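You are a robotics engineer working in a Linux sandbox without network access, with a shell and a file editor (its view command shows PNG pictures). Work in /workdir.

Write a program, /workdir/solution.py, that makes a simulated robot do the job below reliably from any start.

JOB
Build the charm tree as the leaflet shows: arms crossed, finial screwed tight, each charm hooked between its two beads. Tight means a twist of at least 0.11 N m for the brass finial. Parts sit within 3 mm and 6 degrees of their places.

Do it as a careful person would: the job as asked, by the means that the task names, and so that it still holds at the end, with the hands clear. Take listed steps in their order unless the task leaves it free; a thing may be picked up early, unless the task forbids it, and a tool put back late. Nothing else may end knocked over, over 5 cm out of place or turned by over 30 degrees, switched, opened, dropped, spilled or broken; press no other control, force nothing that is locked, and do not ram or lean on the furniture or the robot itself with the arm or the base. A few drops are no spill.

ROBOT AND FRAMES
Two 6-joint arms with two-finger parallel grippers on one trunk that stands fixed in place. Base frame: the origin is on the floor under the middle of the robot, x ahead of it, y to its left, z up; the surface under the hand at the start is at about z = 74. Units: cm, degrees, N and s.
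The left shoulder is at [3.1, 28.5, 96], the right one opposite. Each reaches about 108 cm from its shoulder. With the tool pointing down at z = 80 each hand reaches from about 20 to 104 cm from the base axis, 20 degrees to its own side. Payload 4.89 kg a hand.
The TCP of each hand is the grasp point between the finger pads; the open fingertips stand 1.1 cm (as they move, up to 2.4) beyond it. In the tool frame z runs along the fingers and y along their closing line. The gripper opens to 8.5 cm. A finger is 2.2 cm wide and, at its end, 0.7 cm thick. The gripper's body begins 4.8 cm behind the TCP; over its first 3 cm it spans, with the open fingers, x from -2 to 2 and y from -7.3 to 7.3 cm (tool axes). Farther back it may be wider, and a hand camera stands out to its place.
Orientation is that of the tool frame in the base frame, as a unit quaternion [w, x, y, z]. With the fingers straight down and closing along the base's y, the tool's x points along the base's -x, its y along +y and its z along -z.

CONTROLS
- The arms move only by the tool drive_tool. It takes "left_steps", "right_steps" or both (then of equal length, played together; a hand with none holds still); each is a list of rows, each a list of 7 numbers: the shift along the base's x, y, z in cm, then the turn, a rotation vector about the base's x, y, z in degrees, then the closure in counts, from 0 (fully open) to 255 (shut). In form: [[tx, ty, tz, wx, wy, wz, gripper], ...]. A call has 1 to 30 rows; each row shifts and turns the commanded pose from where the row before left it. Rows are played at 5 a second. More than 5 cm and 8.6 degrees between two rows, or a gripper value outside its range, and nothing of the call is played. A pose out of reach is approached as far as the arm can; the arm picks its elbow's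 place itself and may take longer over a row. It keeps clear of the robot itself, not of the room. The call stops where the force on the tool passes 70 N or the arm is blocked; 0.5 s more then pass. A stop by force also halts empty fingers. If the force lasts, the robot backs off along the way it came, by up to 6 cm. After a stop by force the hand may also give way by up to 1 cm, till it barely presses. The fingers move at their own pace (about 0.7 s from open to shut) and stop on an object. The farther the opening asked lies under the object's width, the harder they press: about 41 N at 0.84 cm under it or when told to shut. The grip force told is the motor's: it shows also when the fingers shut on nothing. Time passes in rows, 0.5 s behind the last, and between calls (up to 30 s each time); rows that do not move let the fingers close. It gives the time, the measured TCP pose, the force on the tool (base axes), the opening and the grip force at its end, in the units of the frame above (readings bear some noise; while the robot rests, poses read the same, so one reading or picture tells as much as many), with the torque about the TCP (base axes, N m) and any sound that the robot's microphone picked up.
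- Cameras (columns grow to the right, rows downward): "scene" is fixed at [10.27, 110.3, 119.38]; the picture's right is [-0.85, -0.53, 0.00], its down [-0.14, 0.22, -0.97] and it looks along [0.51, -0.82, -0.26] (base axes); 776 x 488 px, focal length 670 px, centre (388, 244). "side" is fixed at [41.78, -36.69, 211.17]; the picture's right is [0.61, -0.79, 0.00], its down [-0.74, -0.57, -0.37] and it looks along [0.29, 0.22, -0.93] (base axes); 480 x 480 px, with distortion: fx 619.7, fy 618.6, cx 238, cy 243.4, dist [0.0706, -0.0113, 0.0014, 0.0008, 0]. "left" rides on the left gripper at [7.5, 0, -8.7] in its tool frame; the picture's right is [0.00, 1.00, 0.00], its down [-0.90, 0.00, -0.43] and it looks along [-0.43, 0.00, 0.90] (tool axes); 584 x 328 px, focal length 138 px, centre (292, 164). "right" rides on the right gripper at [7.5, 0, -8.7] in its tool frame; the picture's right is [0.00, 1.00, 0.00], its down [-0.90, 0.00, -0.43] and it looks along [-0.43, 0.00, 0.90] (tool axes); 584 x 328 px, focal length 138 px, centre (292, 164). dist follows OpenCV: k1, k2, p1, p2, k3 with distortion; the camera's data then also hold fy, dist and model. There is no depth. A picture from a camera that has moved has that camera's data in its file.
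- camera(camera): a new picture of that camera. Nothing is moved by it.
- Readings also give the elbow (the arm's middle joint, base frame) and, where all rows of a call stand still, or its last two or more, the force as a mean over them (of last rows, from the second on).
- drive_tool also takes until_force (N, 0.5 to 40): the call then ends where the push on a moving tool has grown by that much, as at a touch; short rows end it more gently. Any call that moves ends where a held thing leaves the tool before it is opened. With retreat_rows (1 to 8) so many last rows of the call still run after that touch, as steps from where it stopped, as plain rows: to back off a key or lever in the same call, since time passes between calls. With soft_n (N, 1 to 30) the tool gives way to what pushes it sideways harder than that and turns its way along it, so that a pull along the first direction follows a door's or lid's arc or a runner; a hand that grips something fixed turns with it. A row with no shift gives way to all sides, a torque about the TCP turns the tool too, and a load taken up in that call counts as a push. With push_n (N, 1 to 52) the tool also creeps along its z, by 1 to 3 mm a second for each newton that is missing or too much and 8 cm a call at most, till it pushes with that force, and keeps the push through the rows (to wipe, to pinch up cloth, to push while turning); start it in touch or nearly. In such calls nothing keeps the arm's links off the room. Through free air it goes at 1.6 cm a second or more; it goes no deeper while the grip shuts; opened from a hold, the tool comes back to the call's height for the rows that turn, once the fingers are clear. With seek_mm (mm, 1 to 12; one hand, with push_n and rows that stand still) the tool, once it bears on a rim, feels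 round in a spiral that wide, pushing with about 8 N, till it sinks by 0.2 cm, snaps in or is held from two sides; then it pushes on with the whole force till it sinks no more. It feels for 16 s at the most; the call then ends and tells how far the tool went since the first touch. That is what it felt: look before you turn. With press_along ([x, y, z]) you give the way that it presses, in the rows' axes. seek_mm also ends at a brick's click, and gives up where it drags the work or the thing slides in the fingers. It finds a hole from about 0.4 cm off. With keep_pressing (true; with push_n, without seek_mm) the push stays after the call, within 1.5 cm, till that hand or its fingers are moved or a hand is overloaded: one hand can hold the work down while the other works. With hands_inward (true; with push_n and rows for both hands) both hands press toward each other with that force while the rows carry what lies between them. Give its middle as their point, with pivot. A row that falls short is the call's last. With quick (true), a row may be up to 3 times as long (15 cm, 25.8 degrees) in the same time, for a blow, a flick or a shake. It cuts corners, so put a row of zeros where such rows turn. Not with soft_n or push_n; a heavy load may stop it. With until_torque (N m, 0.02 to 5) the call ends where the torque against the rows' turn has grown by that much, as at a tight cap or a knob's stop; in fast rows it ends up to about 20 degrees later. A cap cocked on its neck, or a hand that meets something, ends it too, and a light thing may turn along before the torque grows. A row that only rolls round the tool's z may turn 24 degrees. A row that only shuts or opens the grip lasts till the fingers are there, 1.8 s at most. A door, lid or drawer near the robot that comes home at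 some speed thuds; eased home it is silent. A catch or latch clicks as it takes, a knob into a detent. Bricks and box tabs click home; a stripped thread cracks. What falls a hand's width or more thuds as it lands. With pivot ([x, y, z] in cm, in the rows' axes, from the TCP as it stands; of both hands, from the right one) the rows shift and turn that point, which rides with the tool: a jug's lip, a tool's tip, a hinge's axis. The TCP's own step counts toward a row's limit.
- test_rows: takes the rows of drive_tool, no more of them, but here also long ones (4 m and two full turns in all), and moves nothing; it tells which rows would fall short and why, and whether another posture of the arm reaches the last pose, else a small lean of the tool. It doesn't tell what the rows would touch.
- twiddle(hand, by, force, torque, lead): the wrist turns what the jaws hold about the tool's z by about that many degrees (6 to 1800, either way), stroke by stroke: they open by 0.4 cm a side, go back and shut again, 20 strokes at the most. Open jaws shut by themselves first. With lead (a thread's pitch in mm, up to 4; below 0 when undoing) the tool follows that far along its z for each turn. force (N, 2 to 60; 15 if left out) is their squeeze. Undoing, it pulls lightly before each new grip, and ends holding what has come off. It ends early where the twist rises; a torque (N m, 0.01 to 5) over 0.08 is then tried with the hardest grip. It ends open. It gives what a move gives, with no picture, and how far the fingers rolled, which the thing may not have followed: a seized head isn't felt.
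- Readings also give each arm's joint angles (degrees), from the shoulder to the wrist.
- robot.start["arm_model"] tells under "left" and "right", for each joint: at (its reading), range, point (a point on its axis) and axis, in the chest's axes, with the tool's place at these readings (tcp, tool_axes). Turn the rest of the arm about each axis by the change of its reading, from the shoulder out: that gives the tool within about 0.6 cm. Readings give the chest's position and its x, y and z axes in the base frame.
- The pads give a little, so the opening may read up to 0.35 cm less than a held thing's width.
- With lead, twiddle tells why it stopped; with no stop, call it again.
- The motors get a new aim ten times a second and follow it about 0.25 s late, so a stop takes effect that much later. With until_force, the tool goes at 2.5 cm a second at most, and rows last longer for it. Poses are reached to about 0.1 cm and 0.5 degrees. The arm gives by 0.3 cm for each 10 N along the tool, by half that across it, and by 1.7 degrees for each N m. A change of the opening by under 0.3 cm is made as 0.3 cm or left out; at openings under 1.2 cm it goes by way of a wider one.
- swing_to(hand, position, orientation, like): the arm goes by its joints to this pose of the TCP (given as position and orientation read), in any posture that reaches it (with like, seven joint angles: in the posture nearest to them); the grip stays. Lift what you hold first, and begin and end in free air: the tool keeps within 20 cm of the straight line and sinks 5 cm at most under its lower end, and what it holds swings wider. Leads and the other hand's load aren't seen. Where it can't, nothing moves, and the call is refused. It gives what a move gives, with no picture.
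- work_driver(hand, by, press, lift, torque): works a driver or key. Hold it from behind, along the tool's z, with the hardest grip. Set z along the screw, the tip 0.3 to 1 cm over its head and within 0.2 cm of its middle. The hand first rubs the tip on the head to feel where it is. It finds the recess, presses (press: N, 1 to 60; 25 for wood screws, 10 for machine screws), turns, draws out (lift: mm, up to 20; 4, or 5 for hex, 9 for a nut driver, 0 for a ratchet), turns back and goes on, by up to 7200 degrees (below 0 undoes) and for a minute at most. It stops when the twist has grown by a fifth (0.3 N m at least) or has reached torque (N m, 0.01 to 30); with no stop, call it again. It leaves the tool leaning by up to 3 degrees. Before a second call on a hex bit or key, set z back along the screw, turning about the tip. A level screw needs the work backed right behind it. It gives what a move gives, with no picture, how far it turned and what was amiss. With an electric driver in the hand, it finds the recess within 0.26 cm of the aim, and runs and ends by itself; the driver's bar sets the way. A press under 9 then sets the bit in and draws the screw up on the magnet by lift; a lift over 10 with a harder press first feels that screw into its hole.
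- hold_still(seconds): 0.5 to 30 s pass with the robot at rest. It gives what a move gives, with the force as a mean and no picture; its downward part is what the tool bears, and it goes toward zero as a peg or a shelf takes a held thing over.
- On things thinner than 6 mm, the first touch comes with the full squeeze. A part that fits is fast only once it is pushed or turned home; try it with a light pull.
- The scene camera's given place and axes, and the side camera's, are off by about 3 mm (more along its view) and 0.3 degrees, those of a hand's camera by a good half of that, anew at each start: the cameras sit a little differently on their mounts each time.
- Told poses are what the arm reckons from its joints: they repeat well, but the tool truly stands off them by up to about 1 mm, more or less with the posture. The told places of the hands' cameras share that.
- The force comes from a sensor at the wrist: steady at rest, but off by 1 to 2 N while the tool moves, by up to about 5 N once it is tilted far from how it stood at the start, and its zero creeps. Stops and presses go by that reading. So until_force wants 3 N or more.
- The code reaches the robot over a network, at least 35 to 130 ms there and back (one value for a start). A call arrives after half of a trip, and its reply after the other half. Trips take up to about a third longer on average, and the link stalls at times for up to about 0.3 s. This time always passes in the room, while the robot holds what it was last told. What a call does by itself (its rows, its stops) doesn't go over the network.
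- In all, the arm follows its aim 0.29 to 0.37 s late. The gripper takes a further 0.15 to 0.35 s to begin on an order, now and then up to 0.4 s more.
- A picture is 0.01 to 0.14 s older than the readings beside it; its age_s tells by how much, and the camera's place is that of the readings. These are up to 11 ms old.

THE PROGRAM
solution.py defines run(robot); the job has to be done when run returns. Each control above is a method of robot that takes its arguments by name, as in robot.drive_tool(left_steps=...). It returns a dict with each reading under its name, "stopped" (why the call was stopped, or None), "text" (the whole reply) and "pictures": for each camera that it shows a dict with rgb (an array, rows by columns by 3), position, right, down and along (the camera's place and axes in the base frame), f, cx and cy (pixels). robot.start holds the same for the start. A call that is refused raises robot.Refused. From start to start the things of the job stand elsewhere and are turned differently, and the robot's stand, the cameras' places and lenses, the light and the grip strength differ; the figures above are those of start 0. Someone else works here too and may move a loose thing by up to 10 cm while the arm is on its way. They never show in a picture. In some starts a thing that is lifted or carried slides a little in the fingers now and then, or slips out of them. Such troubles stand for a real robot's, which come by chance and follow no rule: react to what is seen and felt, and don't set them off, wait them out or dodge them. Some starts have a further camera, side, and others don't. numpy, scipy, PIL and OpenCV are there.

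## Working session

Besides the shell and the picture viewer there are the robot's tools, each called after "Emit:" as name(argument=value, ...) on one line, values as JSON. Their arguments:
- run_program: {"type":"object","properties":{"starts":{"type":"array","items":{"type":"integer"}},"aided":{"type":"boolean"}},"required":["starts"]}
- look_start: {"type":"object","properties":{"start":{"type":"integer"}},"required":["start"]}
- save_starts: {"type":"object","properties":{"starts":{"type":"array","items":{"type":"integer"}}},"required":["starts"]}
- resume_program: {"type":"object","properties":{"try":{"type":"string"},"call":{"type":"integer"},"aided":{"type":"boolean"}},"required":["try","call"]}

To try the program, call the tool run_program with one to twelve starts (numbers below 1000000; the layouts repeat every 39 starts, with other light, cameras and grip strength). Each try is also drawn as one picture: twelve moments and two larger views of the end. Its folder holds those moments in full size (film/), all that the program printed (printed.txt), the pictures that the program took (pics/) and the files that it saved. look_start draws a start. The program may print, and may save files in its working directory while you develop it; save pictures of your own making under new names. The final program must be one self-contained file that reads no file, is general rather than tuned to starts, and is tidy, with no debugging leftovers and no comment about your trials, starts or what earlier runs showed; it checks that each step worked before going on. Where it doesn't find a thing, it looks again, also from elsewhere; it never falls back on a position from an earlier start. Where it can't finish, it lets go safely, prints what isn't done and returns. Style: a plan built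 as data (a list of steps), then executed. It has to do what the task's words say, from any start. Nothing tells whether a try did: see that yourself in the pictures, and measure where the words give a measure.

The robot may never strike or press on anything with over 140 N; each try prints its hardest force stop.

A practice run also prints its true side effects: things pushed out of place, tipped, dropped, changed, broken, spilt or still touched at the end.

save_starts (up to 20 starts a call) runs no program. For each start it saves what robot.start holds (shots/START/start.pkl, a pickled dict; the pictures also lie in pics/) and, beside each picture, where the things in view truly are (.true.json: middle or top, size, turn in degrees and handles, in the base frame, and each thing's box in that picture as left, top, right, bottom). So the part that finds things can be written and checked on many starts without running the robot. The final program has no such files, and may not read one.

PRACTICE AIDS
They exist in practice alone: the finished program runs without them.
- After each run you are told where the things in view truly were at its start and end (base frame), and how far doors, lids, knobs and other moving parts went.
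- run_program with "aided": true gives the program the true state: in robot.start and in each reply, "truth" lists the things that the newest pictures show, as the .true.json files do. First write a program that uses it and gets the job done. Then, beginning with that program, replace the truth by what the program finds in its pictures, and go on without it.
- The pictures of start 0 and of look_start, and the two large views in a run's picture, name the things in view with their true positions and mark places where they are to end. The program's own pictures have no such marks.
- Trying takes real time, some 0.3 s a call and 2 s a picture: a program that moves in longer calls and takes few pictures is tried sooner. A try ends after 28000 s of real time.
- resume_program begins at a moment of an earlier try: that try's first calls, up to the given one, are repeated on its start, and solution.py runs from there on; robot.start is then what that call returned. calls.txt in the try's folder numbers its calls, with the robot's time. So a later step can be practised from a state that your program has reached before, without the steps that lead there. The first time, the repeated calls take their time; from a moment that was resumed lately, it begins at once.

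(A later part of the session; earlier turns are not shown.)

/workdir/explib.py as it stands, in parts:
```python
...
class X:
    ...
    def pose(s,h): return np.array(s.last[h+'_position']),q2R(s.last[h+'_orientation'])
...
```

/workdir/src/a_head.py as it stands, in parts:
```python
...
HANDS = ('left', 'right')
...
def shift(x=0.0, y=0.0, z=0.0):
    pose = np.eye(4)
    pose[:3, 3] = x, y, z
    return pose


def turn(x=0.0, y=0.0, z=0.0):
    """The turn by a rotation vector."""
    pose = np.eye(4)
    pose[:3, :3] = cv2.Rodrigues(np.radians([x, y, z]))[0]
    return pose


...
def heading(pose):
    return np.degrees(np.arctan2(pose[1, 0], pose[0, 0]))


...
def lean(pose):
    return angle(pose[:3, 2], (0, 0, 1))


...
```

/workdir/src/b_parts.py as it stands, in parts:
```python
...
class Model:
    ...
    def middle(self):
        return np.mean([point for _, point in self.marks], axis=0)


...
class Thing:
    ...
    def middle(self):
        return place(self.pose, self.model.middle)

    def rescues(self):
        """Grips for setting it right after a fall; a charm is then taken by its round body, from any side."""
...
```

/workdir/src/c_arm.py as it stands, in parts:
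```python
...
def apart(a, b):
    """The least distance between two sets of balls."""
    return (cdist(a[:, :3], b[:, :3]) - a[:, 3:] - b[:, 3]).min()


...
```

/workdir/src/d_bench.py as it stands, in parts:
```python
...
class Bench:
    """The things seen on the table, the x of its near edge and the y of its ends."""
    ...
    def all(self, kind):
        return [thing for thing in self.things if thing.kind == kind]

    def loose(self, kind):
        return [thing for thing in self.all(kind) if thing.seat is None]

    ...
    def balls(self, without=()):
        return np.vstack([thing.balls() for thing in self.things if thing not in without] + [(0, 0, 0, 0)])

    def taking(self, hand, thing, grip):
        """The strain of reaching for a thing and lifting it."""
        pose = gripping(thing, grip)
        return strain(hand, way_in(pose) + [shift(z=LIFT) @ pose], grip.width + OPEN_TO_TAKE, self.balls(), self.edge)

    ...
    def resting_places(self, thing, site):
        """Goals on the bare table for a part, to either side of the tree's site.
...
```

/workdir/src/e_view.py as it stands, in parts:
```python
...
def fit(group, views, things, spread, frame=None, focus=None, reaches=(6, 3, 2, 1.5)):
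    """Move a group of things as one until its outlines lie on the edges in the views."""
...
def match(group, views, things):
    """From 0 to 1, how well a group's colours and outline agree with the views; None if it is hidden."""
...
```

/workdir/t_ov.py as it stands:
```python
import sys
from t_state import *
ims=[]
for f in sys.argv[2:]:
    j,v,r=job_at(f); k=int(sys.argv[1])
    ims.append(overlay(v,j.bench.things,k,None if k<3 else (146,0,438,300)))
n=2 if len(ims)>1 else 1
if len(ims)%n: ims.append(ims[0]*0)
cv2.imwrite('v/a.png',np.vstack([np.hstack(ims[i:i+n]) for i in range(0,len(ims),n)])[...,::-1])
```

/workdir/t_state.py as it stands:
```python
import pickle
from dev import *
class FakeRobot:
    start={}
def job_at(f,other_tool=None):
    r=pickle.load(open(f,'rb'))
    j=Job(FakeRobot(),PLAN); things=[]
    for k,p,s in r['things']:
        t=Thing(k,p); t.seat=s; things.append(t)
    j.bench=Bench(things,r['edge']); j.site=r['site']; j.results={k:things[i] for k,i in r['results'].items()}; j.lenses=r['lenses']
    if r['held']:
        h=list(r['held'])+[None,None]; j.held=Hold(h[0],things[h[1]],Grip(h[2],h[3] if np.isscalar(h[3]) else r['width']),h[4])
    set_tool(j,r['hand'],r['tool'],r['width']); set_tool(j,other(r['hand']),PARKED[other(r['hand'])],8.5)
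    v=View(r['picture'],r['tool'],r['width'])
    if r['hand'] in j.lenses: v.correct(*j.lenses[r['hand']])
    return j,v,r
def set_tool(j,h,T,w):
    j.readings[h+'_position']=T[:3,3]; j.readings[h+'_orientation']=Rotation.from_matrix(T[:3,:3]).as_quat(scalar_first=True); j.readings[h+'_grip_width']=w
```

```bash
cd /workdir && for s in 16 18 19 35 36; do echo "--- $s"; grep -E "FAULT|DROP|FAILED|SETBACK in|study (True|False)|survey [0-9]|fitted False|rescue|set down|stop: the held" runs/016_start$s/log.txt | cut -c1-170 | head -28; done
```

```text
--- 16
  25.5 c016 survey 16 things; tree 0 [] []
  25.5 c016 FAULT PLAN {('finial', 0): ('travel', 0.6796430087096025), ('spacer', 0): ('travel', 0.5033876014010177), ('arm', 1): ('travel', 0.9685479247998221)}
  86.3 c034   set down
 185.0 c087 DROP spacer travel 8 16 (83.7 17.3 91.7)
 189.8 c089 SETBACK in travel_to the spacer has slipped out
 189.8 c089 !! FAILED spacer the spacer has slipped out
 277.4 c130   study True loose (84.2 17.5 76.0) (83.9 17.3 78.3) spacer err (0.09 0.07 -0.21) yaw 0.0 lean 1.0/0 match 0.73
 277.4 c130 survey 16 things; tree 3 [] []
 343.8 c168 DROP arm travel 13 14 (71.2 0.1 99.7)
 348.7 c170 SETBACK in travel_to the arm has slipped out
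 348.7 c170 !! FAILED upper arm the arm has slipped out
 432.8 c209   study False loose (77.6 -16.8 74.7) (75.7 -16.3 74.9) arm err (5.90 -8.34 -8.35) yaw -86.0 lean 142.6/70 match 0.06
 455.8 c216   study False loose (74.6 -16.9 74.7) (74.5 -16.8 74.8) arm err (7.38 -9.19 -8.44) yaw -55.6 lean 2.7/108 match 0.06
 471.7 c222   study False loose (71.5 -17.1 74.7) (71.8 -17.0 74.7) arm err (4.36 -10.76 -8.28) yaw -50.6 lean 1.7/44 match 0.04
 502.2 c231   study False loose (80.5 -16.6 74.7) (78.3 -16.3 74.8) arm err (10.77 -9.89 -8.40) yaw -52.0 lean 92.4/45 match 0.07
 502.2 c231 survey 15 things; tree 4 ['arm'] []
 502.2 c231 !! FAILED upper arm no arm is seen that can be brought to its place
 584.5 c266   study False loose (75.2 -16.9 74.7) (74.6 -16.8 74.7) arm err (7.53 -11.24 -8.51) yaw -42.4 lean 20.5/81 match 0.07
 600.9 c272   study False loose (72.2 -17.1 74.7) (72.1 -16.8 74.8) arm err (4.14 -10.56 -8.15) yaw -49.2 lean 1.6/44 match 0.04
 618.7 c278   study False loose (78.9 -16.6 74.7) (75.7 -15.1 74.9) arm err (-2.81 -4.91 -1.44) yaw 6.4 lean 170.9/143 match 0.15
 635.7 c284   study False loose (69.1 -17.3 74.7) (72.0 -18.9 76.2) arm err (-6.53 -8.73 -0.13) yaw 7.8 lean 26.4/143 match 0.09
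 635.7 c284 survey 15 things; tree 4 ['arm'] []
 635.7 c284 !! FAILED upper arm no arm is seen that can be brought to its place
 689.2 c306   study True loose (78.8 -10.7 74.7) (78.5 -10.2 76.4) arm err (0.03 -0.00 0.12) yaw -0.1 lean 40.2/143 match 0.61
 689.2 c306 survey 16 things; tree 4 [] ['arm']
 689.2 c306   choose ['arm'] {'rescue': True} None 0.0s
 689.2 c306 !! FAILED upper arm no arm is seen that can be brought to its place
 749.9 c330   study True loose (78.5 -10.2 76.4) (78.5 -10.2 76.3) arm err (0.02 -0.01 0.04) yaw -0.1 lean 46.5/143 match 0.64
--- 18
  25.9 c016 survey 16 things; tree 0 [] []
  25.9 c016 FAULT PLAN {('mast', 0): ('travel', 0.38936807032209897), ('spacer', 0): ('travel', 0.9484784256642768), ('blue charm', 1): ('travel', 0.9446819193845037)}
  89.3 c034   set down
 113.6 c046 DROP mast travel 4 11 (84.7 15.8 91.1)
 119.1 c048 SETBACK in travel_to the mast has slipped out
 119.1 c048 !! FAILED mast the mast has slipped out
 179.8 c076   study False loose (84.7 15.8 91.2) (84.9 15.8 89.9) mast err (0.01 0.06 5.03) yaw -2.9 lean 0.1/0 match 0.12
 212.6 c085   study True loose (84.8 15.7 85.6) (84.9 15.8 84.9) mast err (-0.02 0.07 0.06) yaw 1.3 lean 0.4/0 match 0.65
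 212.6 c085 survey 16 things; tree 1 [] []
 315.2 c138 DROP spacer travel 13 14 (68.9 16.8 101.0)
 320.2 c140 SETBACK in travel_to the spacer has slipped out
 320.2 c140 !! FAILED spacer the spacer has slipped out
 385.0 c167   study True loose (83.4 25.0 76.0) (84.0 25.4 75.2) spacer err (-0.01 0.04 0.00) yaw 0.0 lean 90.0/90 match 0.86
 385.0 c167 survey 16 things; tree 3 [] ['spacer']
1034.7 c383 DROP blue charm travel 27 29 (72.7 2.0 92.4)
1039.7 c385 SETBACK in travel_to the blue charm has slipped out
1039.7 c385 !! FAILED second blue charm the blue charm has slipped out
1104.3 c413   study True loose (73.6 2.5 78.9) (73.8 2.6 78.5) blue charm err (-0.03 0.07 -0.02) yaw 1.3 lean 0.0/0 match 0.46
1104.3 c413 survey 16 things; tree 13 [] []
1177.7 c447 survey 16 things; tree 14 [] []
--- 19
  25.0 c016 survey 16 things; tree 0 [] []
  25.0 c016 FAULT PLAN {('spacer', 0): ('lift', 0.26983388204625325), ('red charm', 0): ('lift', 0.7530755325424429), ('mast', 0): ('travel', 0.3319605845443527)}
  86.9 c034   set down
 109.8 c046 DROP mast travel 3 12 (90.9 20.0 90.6)
 114.7 c048 SETBACK in travel_to the mast has slipped out
 114.7 c048 !! FAILED mast the mast has slipped out
 169.1 c075   study True loose (90.9 20.0 90.6) (91.1 19.9 84.9) mast err (0.03 0.03 0.02) yaw 1.5 lean 0.1/0 match 0.69
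 169.1 c075 survey 16 things; tree 1 [] []
 265.6 c131 DROP spacer lift 1 6 (101.8 39.6 76.5)
 270.5 c133 SETBACK in take the spacer has slipped out
 270.5 c133 !! FAILED spacer the spacer has slipped out
 289.9 c142   set down
 340.0 c165   study True loose (64.8 -25.5 76.0) (64.8 -25.5 76.0) spacer err (0.03 -0.08 0.00) yaw 0.0 lean 0.0/0 match 0.76
 340.0 c165 survey 16 things; tree 3 [] []
 449.1 c218 SETBACK in travel_to the finial has slipped out
 449.1 c218 !! FAILED finial the finial has slipped out
 507.7 c245   study True loose (88.9 25.3 75.1) (88.8 25.4 75.5) finial err (0.02 0.03 0.00) yaw 0.0 lean 128.0/128 match 0.81
 507.7 c245 survey 16 things; tree 5 [] ['finial']
 851.0 c326 DROP red charm lift 4 6 (67.3 -5.3 80.9)
 855.9 c328 SETBACK in take the red charm has slipped out
 855.9 c328 !! FAILED first red charm the red charm has slipped out
 916.5 c355   study True loose (67.1 -5.5 78.9) (67.3 -5.5 78.9) red charm err (0.10 -0.10 -0.02) yaw 3.7 lean 0.0/0 match 0.45
 916.5 c355 survey 16 things; tree 8 [] []
1190.0 c485 survey 16 things; tree 14 [] []
--- 35
  25.9 c016 survey 16 things; tree 0 [] []
  25.9 c016 FAULT PLAN {('green charm', 1): ('travel', 0.16376852303380768), ('red charm', 0): ('travel', 0.2921211354143476), ('yellow charm', 0): ('travel', 0.550819086
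  81.8 c033   set down
 510.4 c170 DROP yellow charm travel 14 26 (74.1 -16.8 98.8)
 515.4 c172 SETBACK in travel_to the yellow charm has slipped out
 515.4 c172 !! FAILED first yellow charm the yellow charm has slipped out
 574.0 c198   study True loose (71.5 -11.1 78.9) (71.6 -11.3 77.6) yellow charm err (-0.14 0.10 -0.08) yaw 0.6 lean 88.0/88 match 0.53
 574.0 c198 survey 16 things; tree 6 [] ['yellow charm']
 574.0 c198   choose ['yellow charm'] {'rescue': True} right cost 4.6 lean 88 tilt 103 1.9s
 618.5 c216 SETBACK in locate the yellow charm is not where it should be
 618.5 c216 SETBACK in set_down the yellow charm is not where it should be
 618.5 c216 !! FAILED first yellow charm the yellow charm is not where it should be
 697.6 c254   study True loose (65.0 -39.4 75.9) (65.3 -37.4 75.8) yellow charm err (0.01 -0.03 -0.02) yaw 1.7 lean 105.0/104 match 0.53
 697.6 c254 survey 16 things; tree 6 [] ['yellow charm']
 697.6 c254   choose ['yellow charm'] {'rescue': True} right cost 7.6 lean 105 tilt 47 2.8s
 744.0 c272   set down
 845.1 c320 DROP red charm travel 4 15 (83.0 -4.9 87.0)
 850.1 c322 SETBACK in travel_to the red charm has slipped out
 850.1 c322 !! FAILED first red charm the red charm has slipped out
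 907.6 c348   study True loose (83.0 -5.0 78.9) (82.9 -5.0 78.5) red charm err (-0.08 0.04 -0.02) yaw -6.7 lean 0.0/0 match 0.55
 907.6 c348 survey 16 things; tree 8 [] []
1055.0 c416 DROP green charm travel 3 20 (72.3 -20.2 91.8)
1060.2 c418 SETBACK in travel_to the green charm has slipped out
1060.2 c418 !! FAILED second green charm the green charm has slipped out
1159.9 c461   study True loose (76.0 -26.3 78.9) (76.1 -26.0 78.5) green charm err (-0.05 -0.02 -0.13) yaw 7.1 lean 124.0/124 match 0.51
1159.9 c461 survey 16 things; tree 11 [] ['green charm']
1159.9 c461   choose ['green charm'] {'rescue': True} None 0.0s
1159.9 c461 !! FAILED second green charm no green charm is seen that can be brought to its place
--- 36
  26.5 c016 survey 16 things; tree 0 [] []
  26.5 c016 FAULT PLAN {('mast', 0): ('lift', 0.26514191865593595), ('red charm', 1): ('lift', 0.14018369360697291), ('green charm', 0): ('travel', 0.29321680203170547)}
  81.7 c033   set down
  95.0 c042 DROP mast lift 1 6 (93.8 19.5 86.1)
  99.9 c044 SETBACK in take the mast has slipped out
  99.9 c044 !! FAILED mast the mast has slipped out
 115.8 c052   set down
 198.7 c089   study True loose (71.3 36.0 75.0) (71.3 36.0 75.0) mast err (0.07 0.13 0.00) yaw -0.7 lean 90.0/90 match 0.70
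 198.7 c089 survey 16 things; tree 1 [] ['mast']
 760.6 c277 DROP red charm lift 1 6 (91.0 -24.3 79.4)
 765.5 c279 SETBACK in take the red charm has slipped out
 765.5 c279 !! FAILED second red charm the red charm has slipped out
 785.2 c288 SETBACK in locate the red charm is not where it should be
 785.2 c288 SETBACK in set_down the red charm is not where it should be
 852.6 c323   study True loose (89.5 -32.3 78.9) (89.8 -31.3 78.9) blue charm err (0.09 0.02 -0.02) yaw 0.4 lean 0.0/0 match 0.43
 869.5 c330   study True loose (64.8 22.5 78.5) (61.0 26.0 75.8) red charm err (0.03 0.12 -0.07) yaw -75.8 lean 114.1/115 match 0.49
 869.5 c330 survey 16 things; tree 9 [] ['red charm']
 869.5 c330   choose ['red charm'] {'rescue': True} left cost 7.0 lean 114 tilt 54 1.1s
 904.1 c343 SETBACK in travel_to the red charm has slipped out
 904.1 c343 SETBACK in set_down the red charm has slipped out
 904.1 c343 !! FAILED second red charm the red charm has slipped out
 978.9 c382   study True loose (65.6 27.4 75.9) (65.5 27.4 75.8) red charm err (-0.03 0.04 -0.12) yaw 0.6 lean 102.1/102 match 0.60
 978.9 c382 survey 16 things; tree 9 [] ['red charm']
 978.9 c382   choose ['red charm'] {'rescue': True} left cost 5.0 lean 102 tilt 72 0.2s
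1013.2 c400   set down
1072.7 c430 DROP green charm travel 6 21 (78.7 -25.8 91.5)
1077.8 c432 SETBACK in travel_to the green charm has slipped out
1077.8 c432 !! FAILED first green charm the green charm has slipped out
```

```bash
cd /workdir && export OMP_NUM_THREADS=1 && cat > t_why.py <<'EOF'
import sys
from t_state import *
np.set_printoptions(precision=1,suppress=True,linewidth=200)
j,v,r=job_at(sys.argv[1]); kind=sys.argv[2]
thing=max(j.bench.loose(kind),key=lambda t:lean(t.pose))
print(thing.middle(),lean(thing.pose),thing.pose[:3,:3],'site',j.site[:3,3])
G=[*thing.model.grips,*thing.rescues()]
def n(b): return sum(b.taking(h,thing,g)<np.inf for h in HANDS for g in G)
print('grips',len(G),'ok',n(j.bench),'bare',n(Bench([thing],j.bench.edge)))
for t in j.bench.things:
    if t is not thing and apart(t.balls(),thing.balls())<10:
        print(' without',t.kind,t.middle(),'%.1f'%apart(t.balls(),thing.balls()),n(Bench([x for x in j.bench.things if x is not t],j.bench.edge)))
print('resting',len(j.bench.resting_places(thing,j.site)))
EOF
python3 t_why.py runs/016_start16/v140.pkl arm; python3 t_why.py runs/016_start35/v224.pkl "green charm"; python3 t_ov.py 2 runs/016_start16/v140.pkl runs/016_start35/v224.pkl runs/016_start37/v053.pkl runs/016_start37/v046.pkl
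```

```text
[ 78.5 -10.2  76.3] 42.99420489369408 [[ 0.7 -0.5  0.6]
 [ 0.7  0.6 -0.4]
 [-0.1  0.7  0.7]] site [67.9 -0.1 74. ]
grips 20 ok 0 bare 4
 without foot [67.9 -0.1 75. ] 6.5 0
 without green charm [ 72.6 -19.6  78.9] -0.6 0
 without green charm [ 80.  -27.1  78.9] 9.9 0
 without blue charm [ 66.1 -28.   78.9] 7.6 0
 without red charm [ 86.6 -18.8  78.9] 9.0 0
 without red charm [ 65.6 -20.1  78.9] 2.6 0
 without yellow charm [ 79.6 -19.2  78.9] 4.3 0
 without yellow charm [ 73.  -27.7  78.9] 6.4 0
 without charm block [ 76.3 -23.3  77. ] 0.2 0
 without arm [ 78.8 -10.7  74.7] -1.0 0
resting 40
[ 76.2 -26.   78.6] 123.82895537088723 [[-0.2  0.8  0.5]
 [ 0.5  0.6 -0.6]
 [-0.8  0.1 -0.6]] site [67.9 -4.6 74. ]
grips 124 ok 0 bare 101
 without blue charm [ 72.1 -27.8  78.9] 0.5 58
 without charm block [ 79.2 -19.   77. ] -0.0 0
resting 184
```

View /workdir/v/a.png

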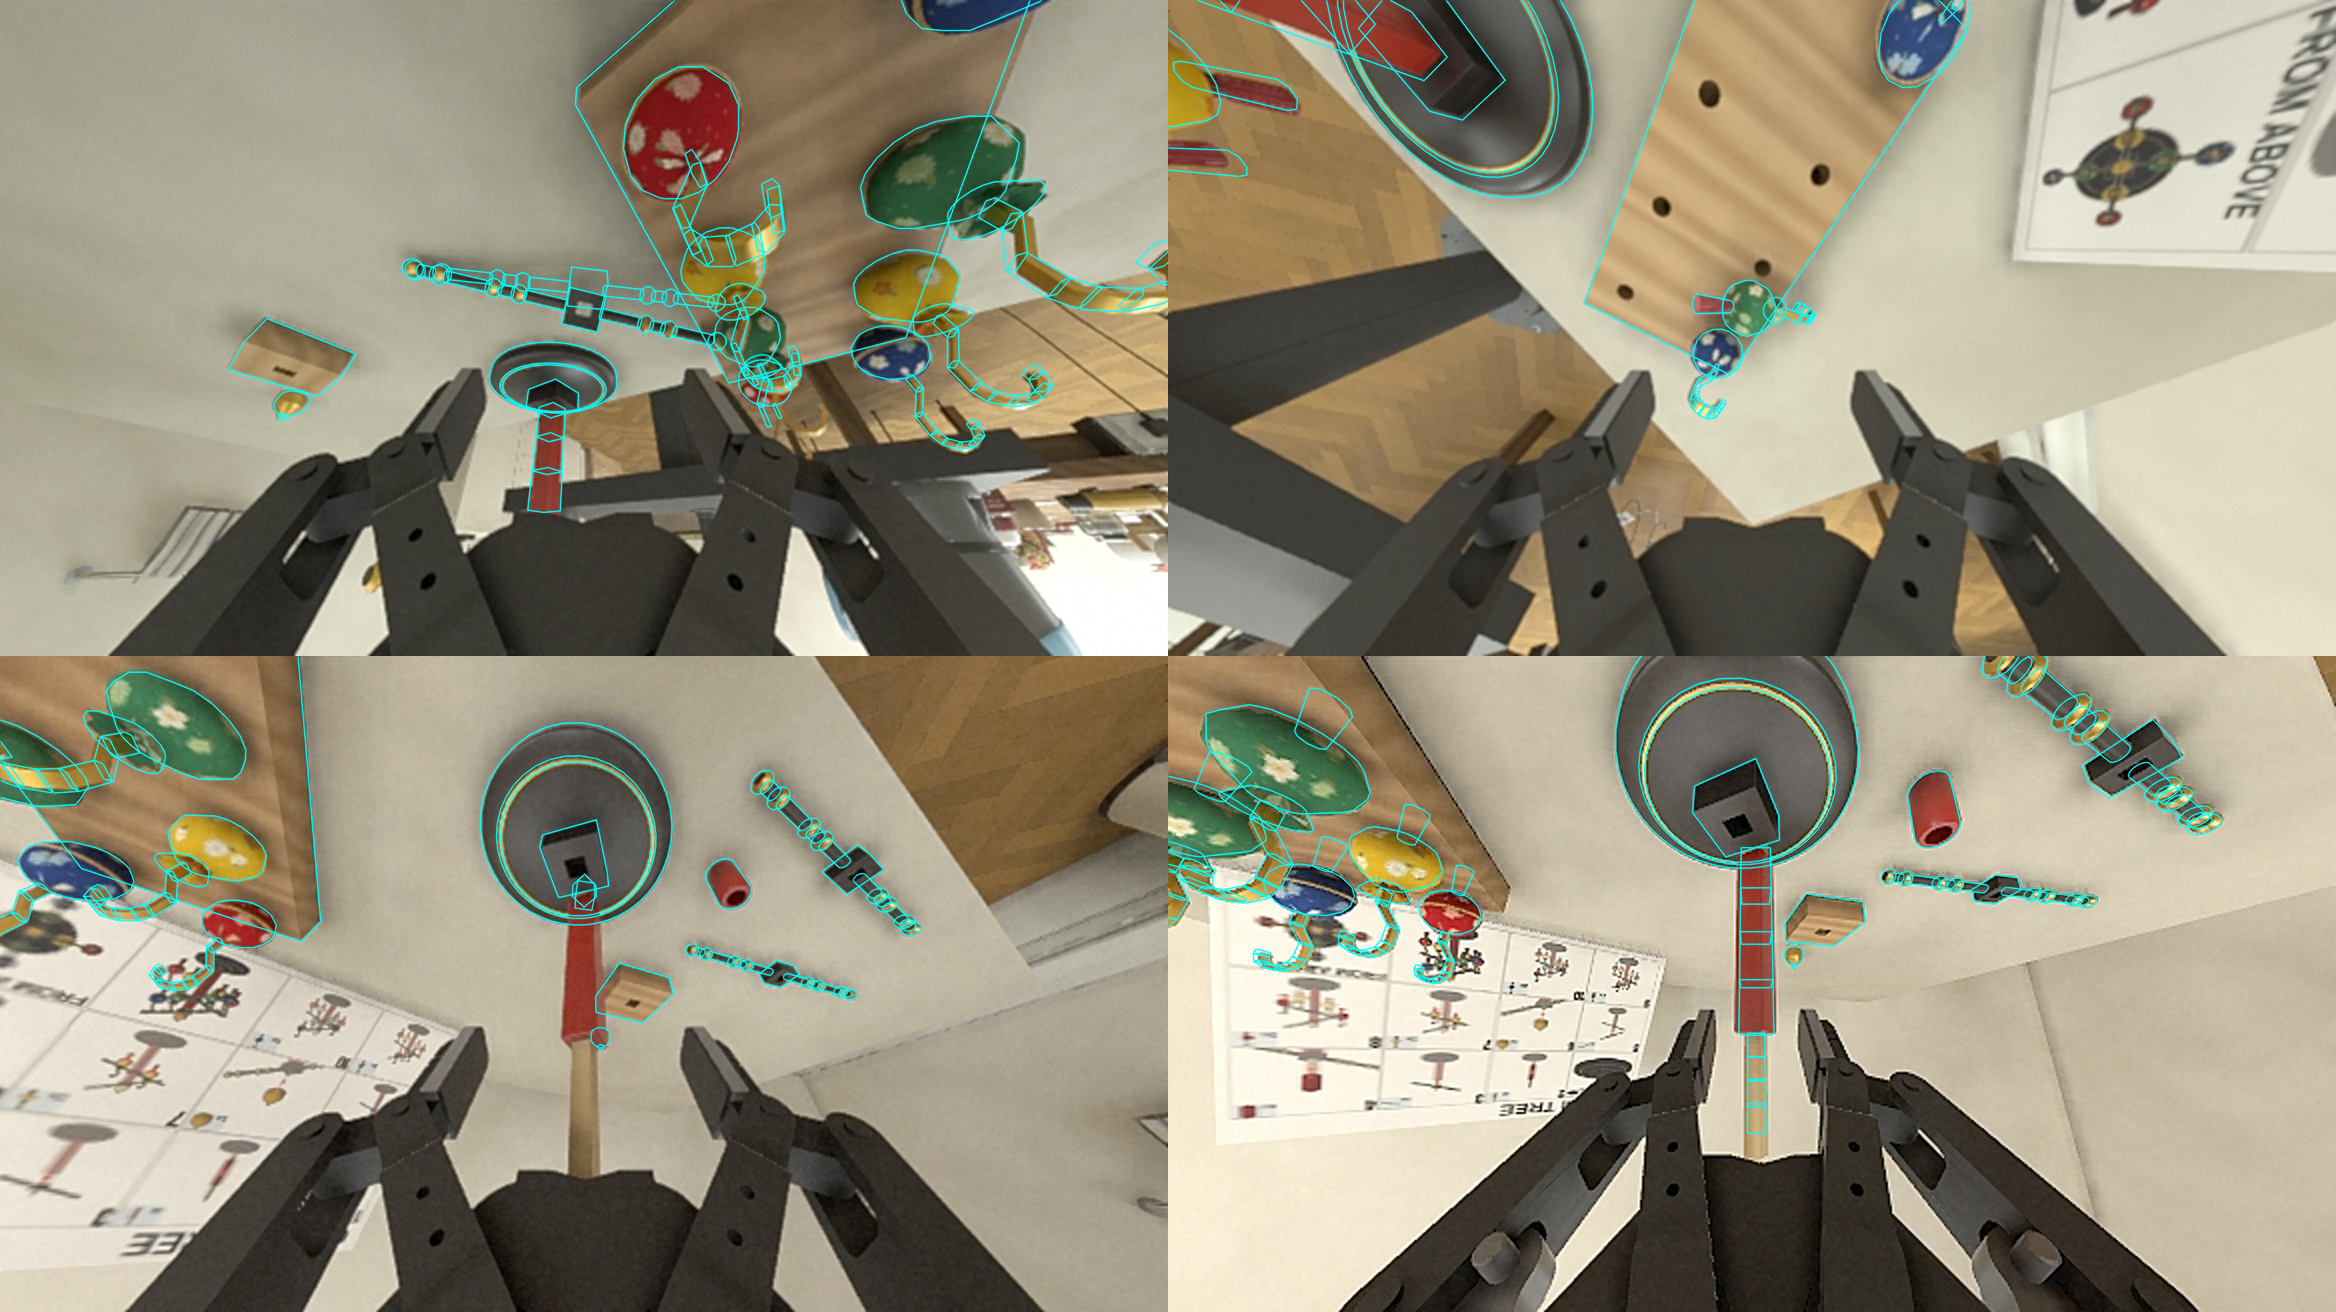

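```bash
cd /workdir && export OMP_NUM_THREADS=1 && grep -E "v04[3-7]|c13[0-3]" runs/016_start37/log.txt | cut -c1-200; cat > t_tmp.py <<'EOF'
from t_state import *
np.set_printoptions(precision=2,suppress=True,linewidth=200)
j,v,r=job_at('runs/016_start37/v046.pkl')
m=j.bench.all('mast')[0]; p0=m.pose
for yaw in range(0,90,10):
    m.pose=p0@turn(z=yaw)
    a=match([m],[v],j.bench.things)
    fit([m],[v],j.bench.things,(0.4,0.4,0,0,0,0),frame=shift(*m.middle()))
    print(yaw,heading(m.pose),a,match([m],[v],j.bench.things),m.pose[:3,3]-p0[:3,3])
vs=[job_at('runs/016_start37/v%03d.pkl'%k)[1] for k in (53,54,55)]
o=[t for t in j.bench.things if t is not m]
for yaw in range(0,90,10):
    m.pose=p0@turn(z=yaw)
    fit([m], vs, o, (0.5, 0.5, 0.5, 8, 8, 8), shift(*m.middle()), reaches=(4, 3, 2, 1.5))
    print(yaw,heading(m.pose),match([m],vs,o),m.middle(),lean(m.pose))
EOF
python3 t_tmp.py
```

```text
 297.2 c123 look v043 left study-new (78.7 7.8 91.9) tilt 25
 311.1 c126 look v044 left study-new (76.3 4.0 91.8) tilt 25
 319.6 c129 look v045 left study-new (75.1 8.7 92.0) tilt 25
 333.4 c133 look v046 right take-new (71.5 4.7 91.3) tilt 50
 333.4 c133 SETBACK in locate the mast is not where it should be
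 333.4 c133 SETBACK in take the mast is not where it should be
 333.4 c133 !! FAILED mast the mast is not where it should be
 341.8 c137 look v047 right look_around-survey (70.9 -23.9 110.0) tilt 0
0 21.4646205112641 0.29206210629914614 0.24436132592841436 [ 0.09 -0.02  0.  ]
10 31.464802211910346 0.5235669975777798 0.5052440088727749 [0.04 0.01 0.  ]
20 41.465013721408624 0.8035706264477268 0.806476009350937 [-0.   -0.02  0.  ]
30 51.4652295278657 0.6953047437567241 0.7309967572171651 [0.1  0.01 0.  ]
40 61.46542360104855 0.5829170274083696 0.5866029878666039 [ 0.02 -0.03  0.  ]
50 71.46557253238402 0.567900265896183 0.5694866210583401 [ 0.02 -0.04  0.  ]
60 81.4656583586042 0.6101291099059395 0.6563497312301236 [ 0.03 -0.06  0.  ]
70 91.46567072835875 0.629298805503601 0.7707597940597091 [-0.01 -0.08  0.  ]
80 101.46560815047906 0.5197401328225927 0.5741895184798993 [-0.04 -0.11  0.  ]
0 17.99633862897254 0.5990624749386029 [76.27  6.48 86.5 ] 0.7329133393478826
10 27.247894770693613 0.3644239589425646 [76.29  6.5  86.59] 0.665795168579332
20 52.426770237326025 0.5965142267453718 [76.35  6.57 86.41] 0.2888346669702132
30 53.262074626752124 0.5918608112847635 [76.35  6.56 86.41] 0.3120013471336409
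40 54.192566623586096 0.5841999695334525 [76.35  6.56 86.42] 0.3397048626692231
50 58.927800601620625 0.5281773663138088 [76.35  6.56 86.41] 0.36082521817057506
60 97.2719453241381 0.5945332662455186 [76.29  6.5  86.4 ] 0.5945138889974766
70 102.32942292047575 0.6444865737830028 [76.28  6.49 86.43] 0.6843592256311768
80 103.60238570868455 0.6486229793759419 [76.28  6.49 86.47] 0.6770143398777088
```

```bash
cd /workdir && awk '$1>570 && $1<620' runs/016_start35/log.txt | cut -c1-210; echo; awk '$1>715 && $1<760' runs/016_start35/log.txt | cut -c1-210; echo; awk '$1>758 && $1<790' runs/016_start36/log.txt | cut -c1-210; echo;  awk '$1>990 && $1<1015' runs/016_start36/log.txt | cut -c1-210
```

```text
 574.0 c198 look v060 right study-new (73.6 -14.7 88.0) tilt 25
 574.0 c198   study True loose (71.5 -11.1 78.9) (71.6 -11.3 77.6) yellow charm err (-0.14 0.10 -0.08) yaw 0.6 lean 88.0/88 match 0.53
 574.0 c198 survey 16 things; tree 6 [] ['yellow charm']
 574.0 c198 == STEP first yellow charm real 605
 574.0 c198   choose ['yellow charm'] {} None 0.0s
 574.0 c198   choose ['yellow charm'] {'rescue': True} right cost 4.6 lean 88 tilt 103 1.9s
 590.5 c202 look v061 right take-new (72.9 -13.2 84.8) tilt 15
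 590.5 c202   locate 1 moved (0.05 -0.02 0.00) yellow charm err (-0.10 0.07 -0.08) yaw 0.6 lean 88.0/88 match 0.38
 595.1 c205 look v062 right take-new (72.0 -12.0 78.9) tilt 15
 595.1 c205   locate 1 moved (-0.07 0.04 0.00) yellow charm err (-0.15 0.12 -0.08) yaw 0.8 lean 88.0/88 match 0.43
 597.6 c207 look v063 right take-new (72.0 -12.0 78.9) tilt 15
 597.6 c207   seen (0.01 -0.00 0.08 -0.00 1.42 0.01) match 0.31 yellow charm err (-0.15 0.12 -0.18) yaw 0.8 lean 88.0/88
 599.8 c209 look v064 right take-new (72.1 -12.0 82.0) tilt 15
 599.8 c209   seen (0.00 0.00 0.00 0.00 0.00 0.00) match 0.43 yellow charm err (-0.12 0.08 -0.16) yaw 0.9 lean 87.7/88
 599.8 c209   gauge (0.00 0.00 0.00) turn 0.0 before yellow charm err (-0.12 0.08 -0.16) yaw 0.9 lean 87.7/88 after yellow charm err (-0.12 0.08 -0.16) yaw 0.9 lean 87.7/88
 599.8 c209   took yellow charm right 3.96 F (-0.4 -0.6 -0.3)
 599.8 c209   choose ['yellow charm'] {} right cost 1.2 lean 88 tilt 103 1.2s
 609.1 c211 look v065 right set_down-new (64.0 -37.6 78.9) tilt 15
 609.1 c211   seen (0.00 0.00 0.00 0.00 0.00 0.00) match 0.47 yellow charm err (0.07 0.04 -0.13) yaw 0.4 lean 88.3/89
 609.1 c211   gauge (0.00 0.00 0.00) turn 0.0 before yellow charm err (0.07 0.04 -0.13) yaw 0.4 lean 88.3/89 after yellow charm err (0.07 0.04 -0.13) yaw 0.4 lean 88.3/89
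 613.3 c213   stop: stopped in row 9 (right hand): FORCE | [] ('(-0.7 -1.1 1.3)', '(70.33 -37.08 76.11)', 3.96)
 618.5 c216 look v066 right set_down-new (62.5 -37.7 83.0) tilt 15
 618.5 c216 SETBACK in locate the yellow charm is not where it should be
 618.5 c216 SETBACK in set_down the yellow charm is not where it should be
 618.5 c216 !! FAILED first yellow charm the yellow charm is not where it should be

 715.3 c260 look v083 right take-new (66.4 -37.7 76.7) tilt 60
 715.3 c260   locate 1 moved (-0.03 -0.15 0.00) yellow charm err (0.11 -0.02 -0.02) yaw 1.2 lean 105.0/104 match 0.49
 717.8 c262 look v084 right take-new (66.4 -37.7 76.7) tilt 60
 717.8 c262   seen (0.04 -0.04 -0.03 -0.28 -0.03 0.27) match 0.31 yellow charm err (0.11 -0.02 -0.12) yaw 0.2 lean 105.0/104
 720.0 c264 look v085 right take-new (66.4 -37.7 79.8) tilt 60
 720.0 c264   seen (0.00 0.00 0.00 0.00 0.00 0.00) match 0.39 yellow charm err (0.11 -0.02 -0.08) yaw 1.6 lean 105.0/104
 720.0 c264   gauge (0.00 0.00 0.00) turn 0.0 before yellow charm err (0.11 -0.02 -0.08) yaw 1.6 lean 105.0/104 after yellow charm err (0.11 -0.02 -0.08) yaw 1.6 lean 105.0/104
 720.0 c264   took yellow charm right 3.92 F (0.1 1.0 0.3)
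 720.0 c264   choose ['yellow charm'] {} right cost 3.5 lean 105 tilt 47 2.6s
 734.6 c267 look v086 right set_down-new (66.7 19.6 80.7) tilt 47
 734.6 c267   seen (0.00 0.00 0.00 0.00 0.00 0.00) match 0.24 yellow charm err (-0.03 0.04 0.01) yaw -3.9 lean 0.2/1
 734.6 c267   gauge (0.00 0.00 0.00) turn 0.0 before yellow charm err (-0.03 0.04 0.01) yaw -3.9 lean 0.2/1 after yellow charm err (-0.03 0.04 0.01) yaw -3.9 lean 0.2/1
 738.6 c269   stop: stopped in row 8 (right hand): FORCE | [] ('(-1.3 -0.7 2.1)', '(67.77 19.47 84.05)', 3.92)
 744.0 c272 look v087 right set_down-new (62.3 19.7 83.3) tilt 47
 744.0 c272   locate 1 moved (-0.03 0.11 0.00) yellow charm err (-0.20 -0.02 -0.02) yaw -3.8 lean 0.0/0 match 0.41
 744.0 c272   set down
 744.0 c272   choose ['yellow charm', 'yellow charm'] {} right cost 1.9 lean 0 tilt 10 1.2s
 753.8 c275 look v088 right take-new (66.5 20.2 91.6) tilt 10
 753.8 c275   locate 1 moved (0.16 -0.08 0.00) yellow charm err (-0.04 -0.09 -0.02) yaw -3.8 lean 0.0/0 match 0.50
 758.3 c278 look v089 right take-new (67.7 19.7 85.6) tilt 10
 758.3 c278   locate 1 moved (0.04 0.02 0.00) yellow charm err (0.00 -0.07 -0.02) yaw -3.8 lean 0.0/0 match 0.51

 759.5 c276 look v086 right take-new (90.9 -24.4 85.9) tilt 1
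 759.5 c276   seen (-0.01 -0.02 0.13 0.13 -1.08 0.02) match 0.42 red charm err (-0.08 -0.03 -0.02) yaw -0.0 lean 0.0/0
 760.6 c277 DROP red charm lift 1 6 (91.0 -24.3 79.4)
 765.5 c279 SETBACK in take the red charm has slipped out
 765.5 c279 !! FAILED second red charm the red charm has slipped out
 766.9 c280   choose ['red charm'] {} right cost 1.1 lean 1 tilt 0 0.6s
 775.8 c283 look v087 right set_down-new (64.8 22.4 86.9) tilt 0
 775.8 c283   seen (-0.01 -0.01 0.64 0.06 -2.28 0.04) match 0.17 red charm err (-0.57 0.45 0.53) yaw 0.0 lean 0.2/10
 775.8 c283   gauge (0.20 0.10 -0.64) turn -2.3 before red charm err (-0.57 0.45 0.53) yaw 0.0 lean 0.2/10 after red charm err (-0.41 0.53 -0.11) yaw -0.0 lean 2.2/10
 785.2 c288 look v088 right set_down-new (65.0 22.6 91.9) tilt 2
 785.2 c288 SETBACK in locate the red charm is not where it should be
 785.2 c288 SETBACK in set_down the red charm is not where it should be

 990.8 c388 look v127 left take-new (64.9 27.7 77.0) tilt 30
 990.8 c388   locate 1 moved (0.02 -0.02 0.00) red charm err (0.05 -0.04 -0.12) yaw 0.5 lean 102.1/102 match 0.59
 993.2 c390 look v128 left take-new (64.9 27.7 77.1) tilt 30
 993.2 c390   seen (-0.02 -0.03 -0.01 -0.04 0.27 -0.12) match 0.56 red charm err (0.05 -0.04 -0.12) yaw 0.5 lean 102.1/102
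 995.5 c392 look v129 left take-new (64.9 27.6 80.2) tilt 30
 995.5 c392   seen (0.03 0.06 0.04 0.07 -0.26 0.17) match 0.57 red charm err (0.01 -0.06 -0.09) yaw 0.2 lean 102.0/102
 995.5 c392   gauge (0.01 0.04 -0.03) turn -0.3 before red charm err (0.01 -0.06 -0.09) yaw 0.2 lean 102.0/102 after red charm err (0.03 -0.02 -0.12) yaw 0.2 lean 102.3/102
 995.5 c392   took red charm left 3.77 F (0.2 0.0 -1.1)
 995.5 c392   choose ['red charm'] {} left cost 3.0 lean 102 tilt 72 0.1s
1003.8 c395 look v130 left set_down-new (65.5 23.8 80.5) tilt 72
1003.8 c395   seen (-0.02 -0.10 0.02 -0.08 -0.18 -0.36) match 0.49 red charm err (-0.16 -0.07 -0.07) yaw -1.2 lean 0.0/1
1003.8 c395   gauge (0.06 -0.03 -0.02) turn -0.2 before red charm err (-0.16 -0.07 -0.07) yaw -1.2 lean 0.0/1 after red charm err (-0.09 -0.10 -0.10) yaw -1.1 lean 0.4/1
1007.9 c397   stop: stopped in row 9 (left hand): FORCE | [] ('(1.1 1.3 1.2)', '(64.65 22.53 83.98)', 3.77)
1013.2 c400 look v131 left set_down-new (67.8 29.0 80.8) tilt 73
1013.2 c400   locate 1 moved (-0.01 -0.04 0.00) red charm err (-0.03 -0.12 -0.02) yaw -0.7 lean 0.0/0 match 0.51
1013.2 c400   set down
1013.2 c400   choose ['red charm'] {} right cost 1.6 lean 0 tilt 0 0.3s
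```

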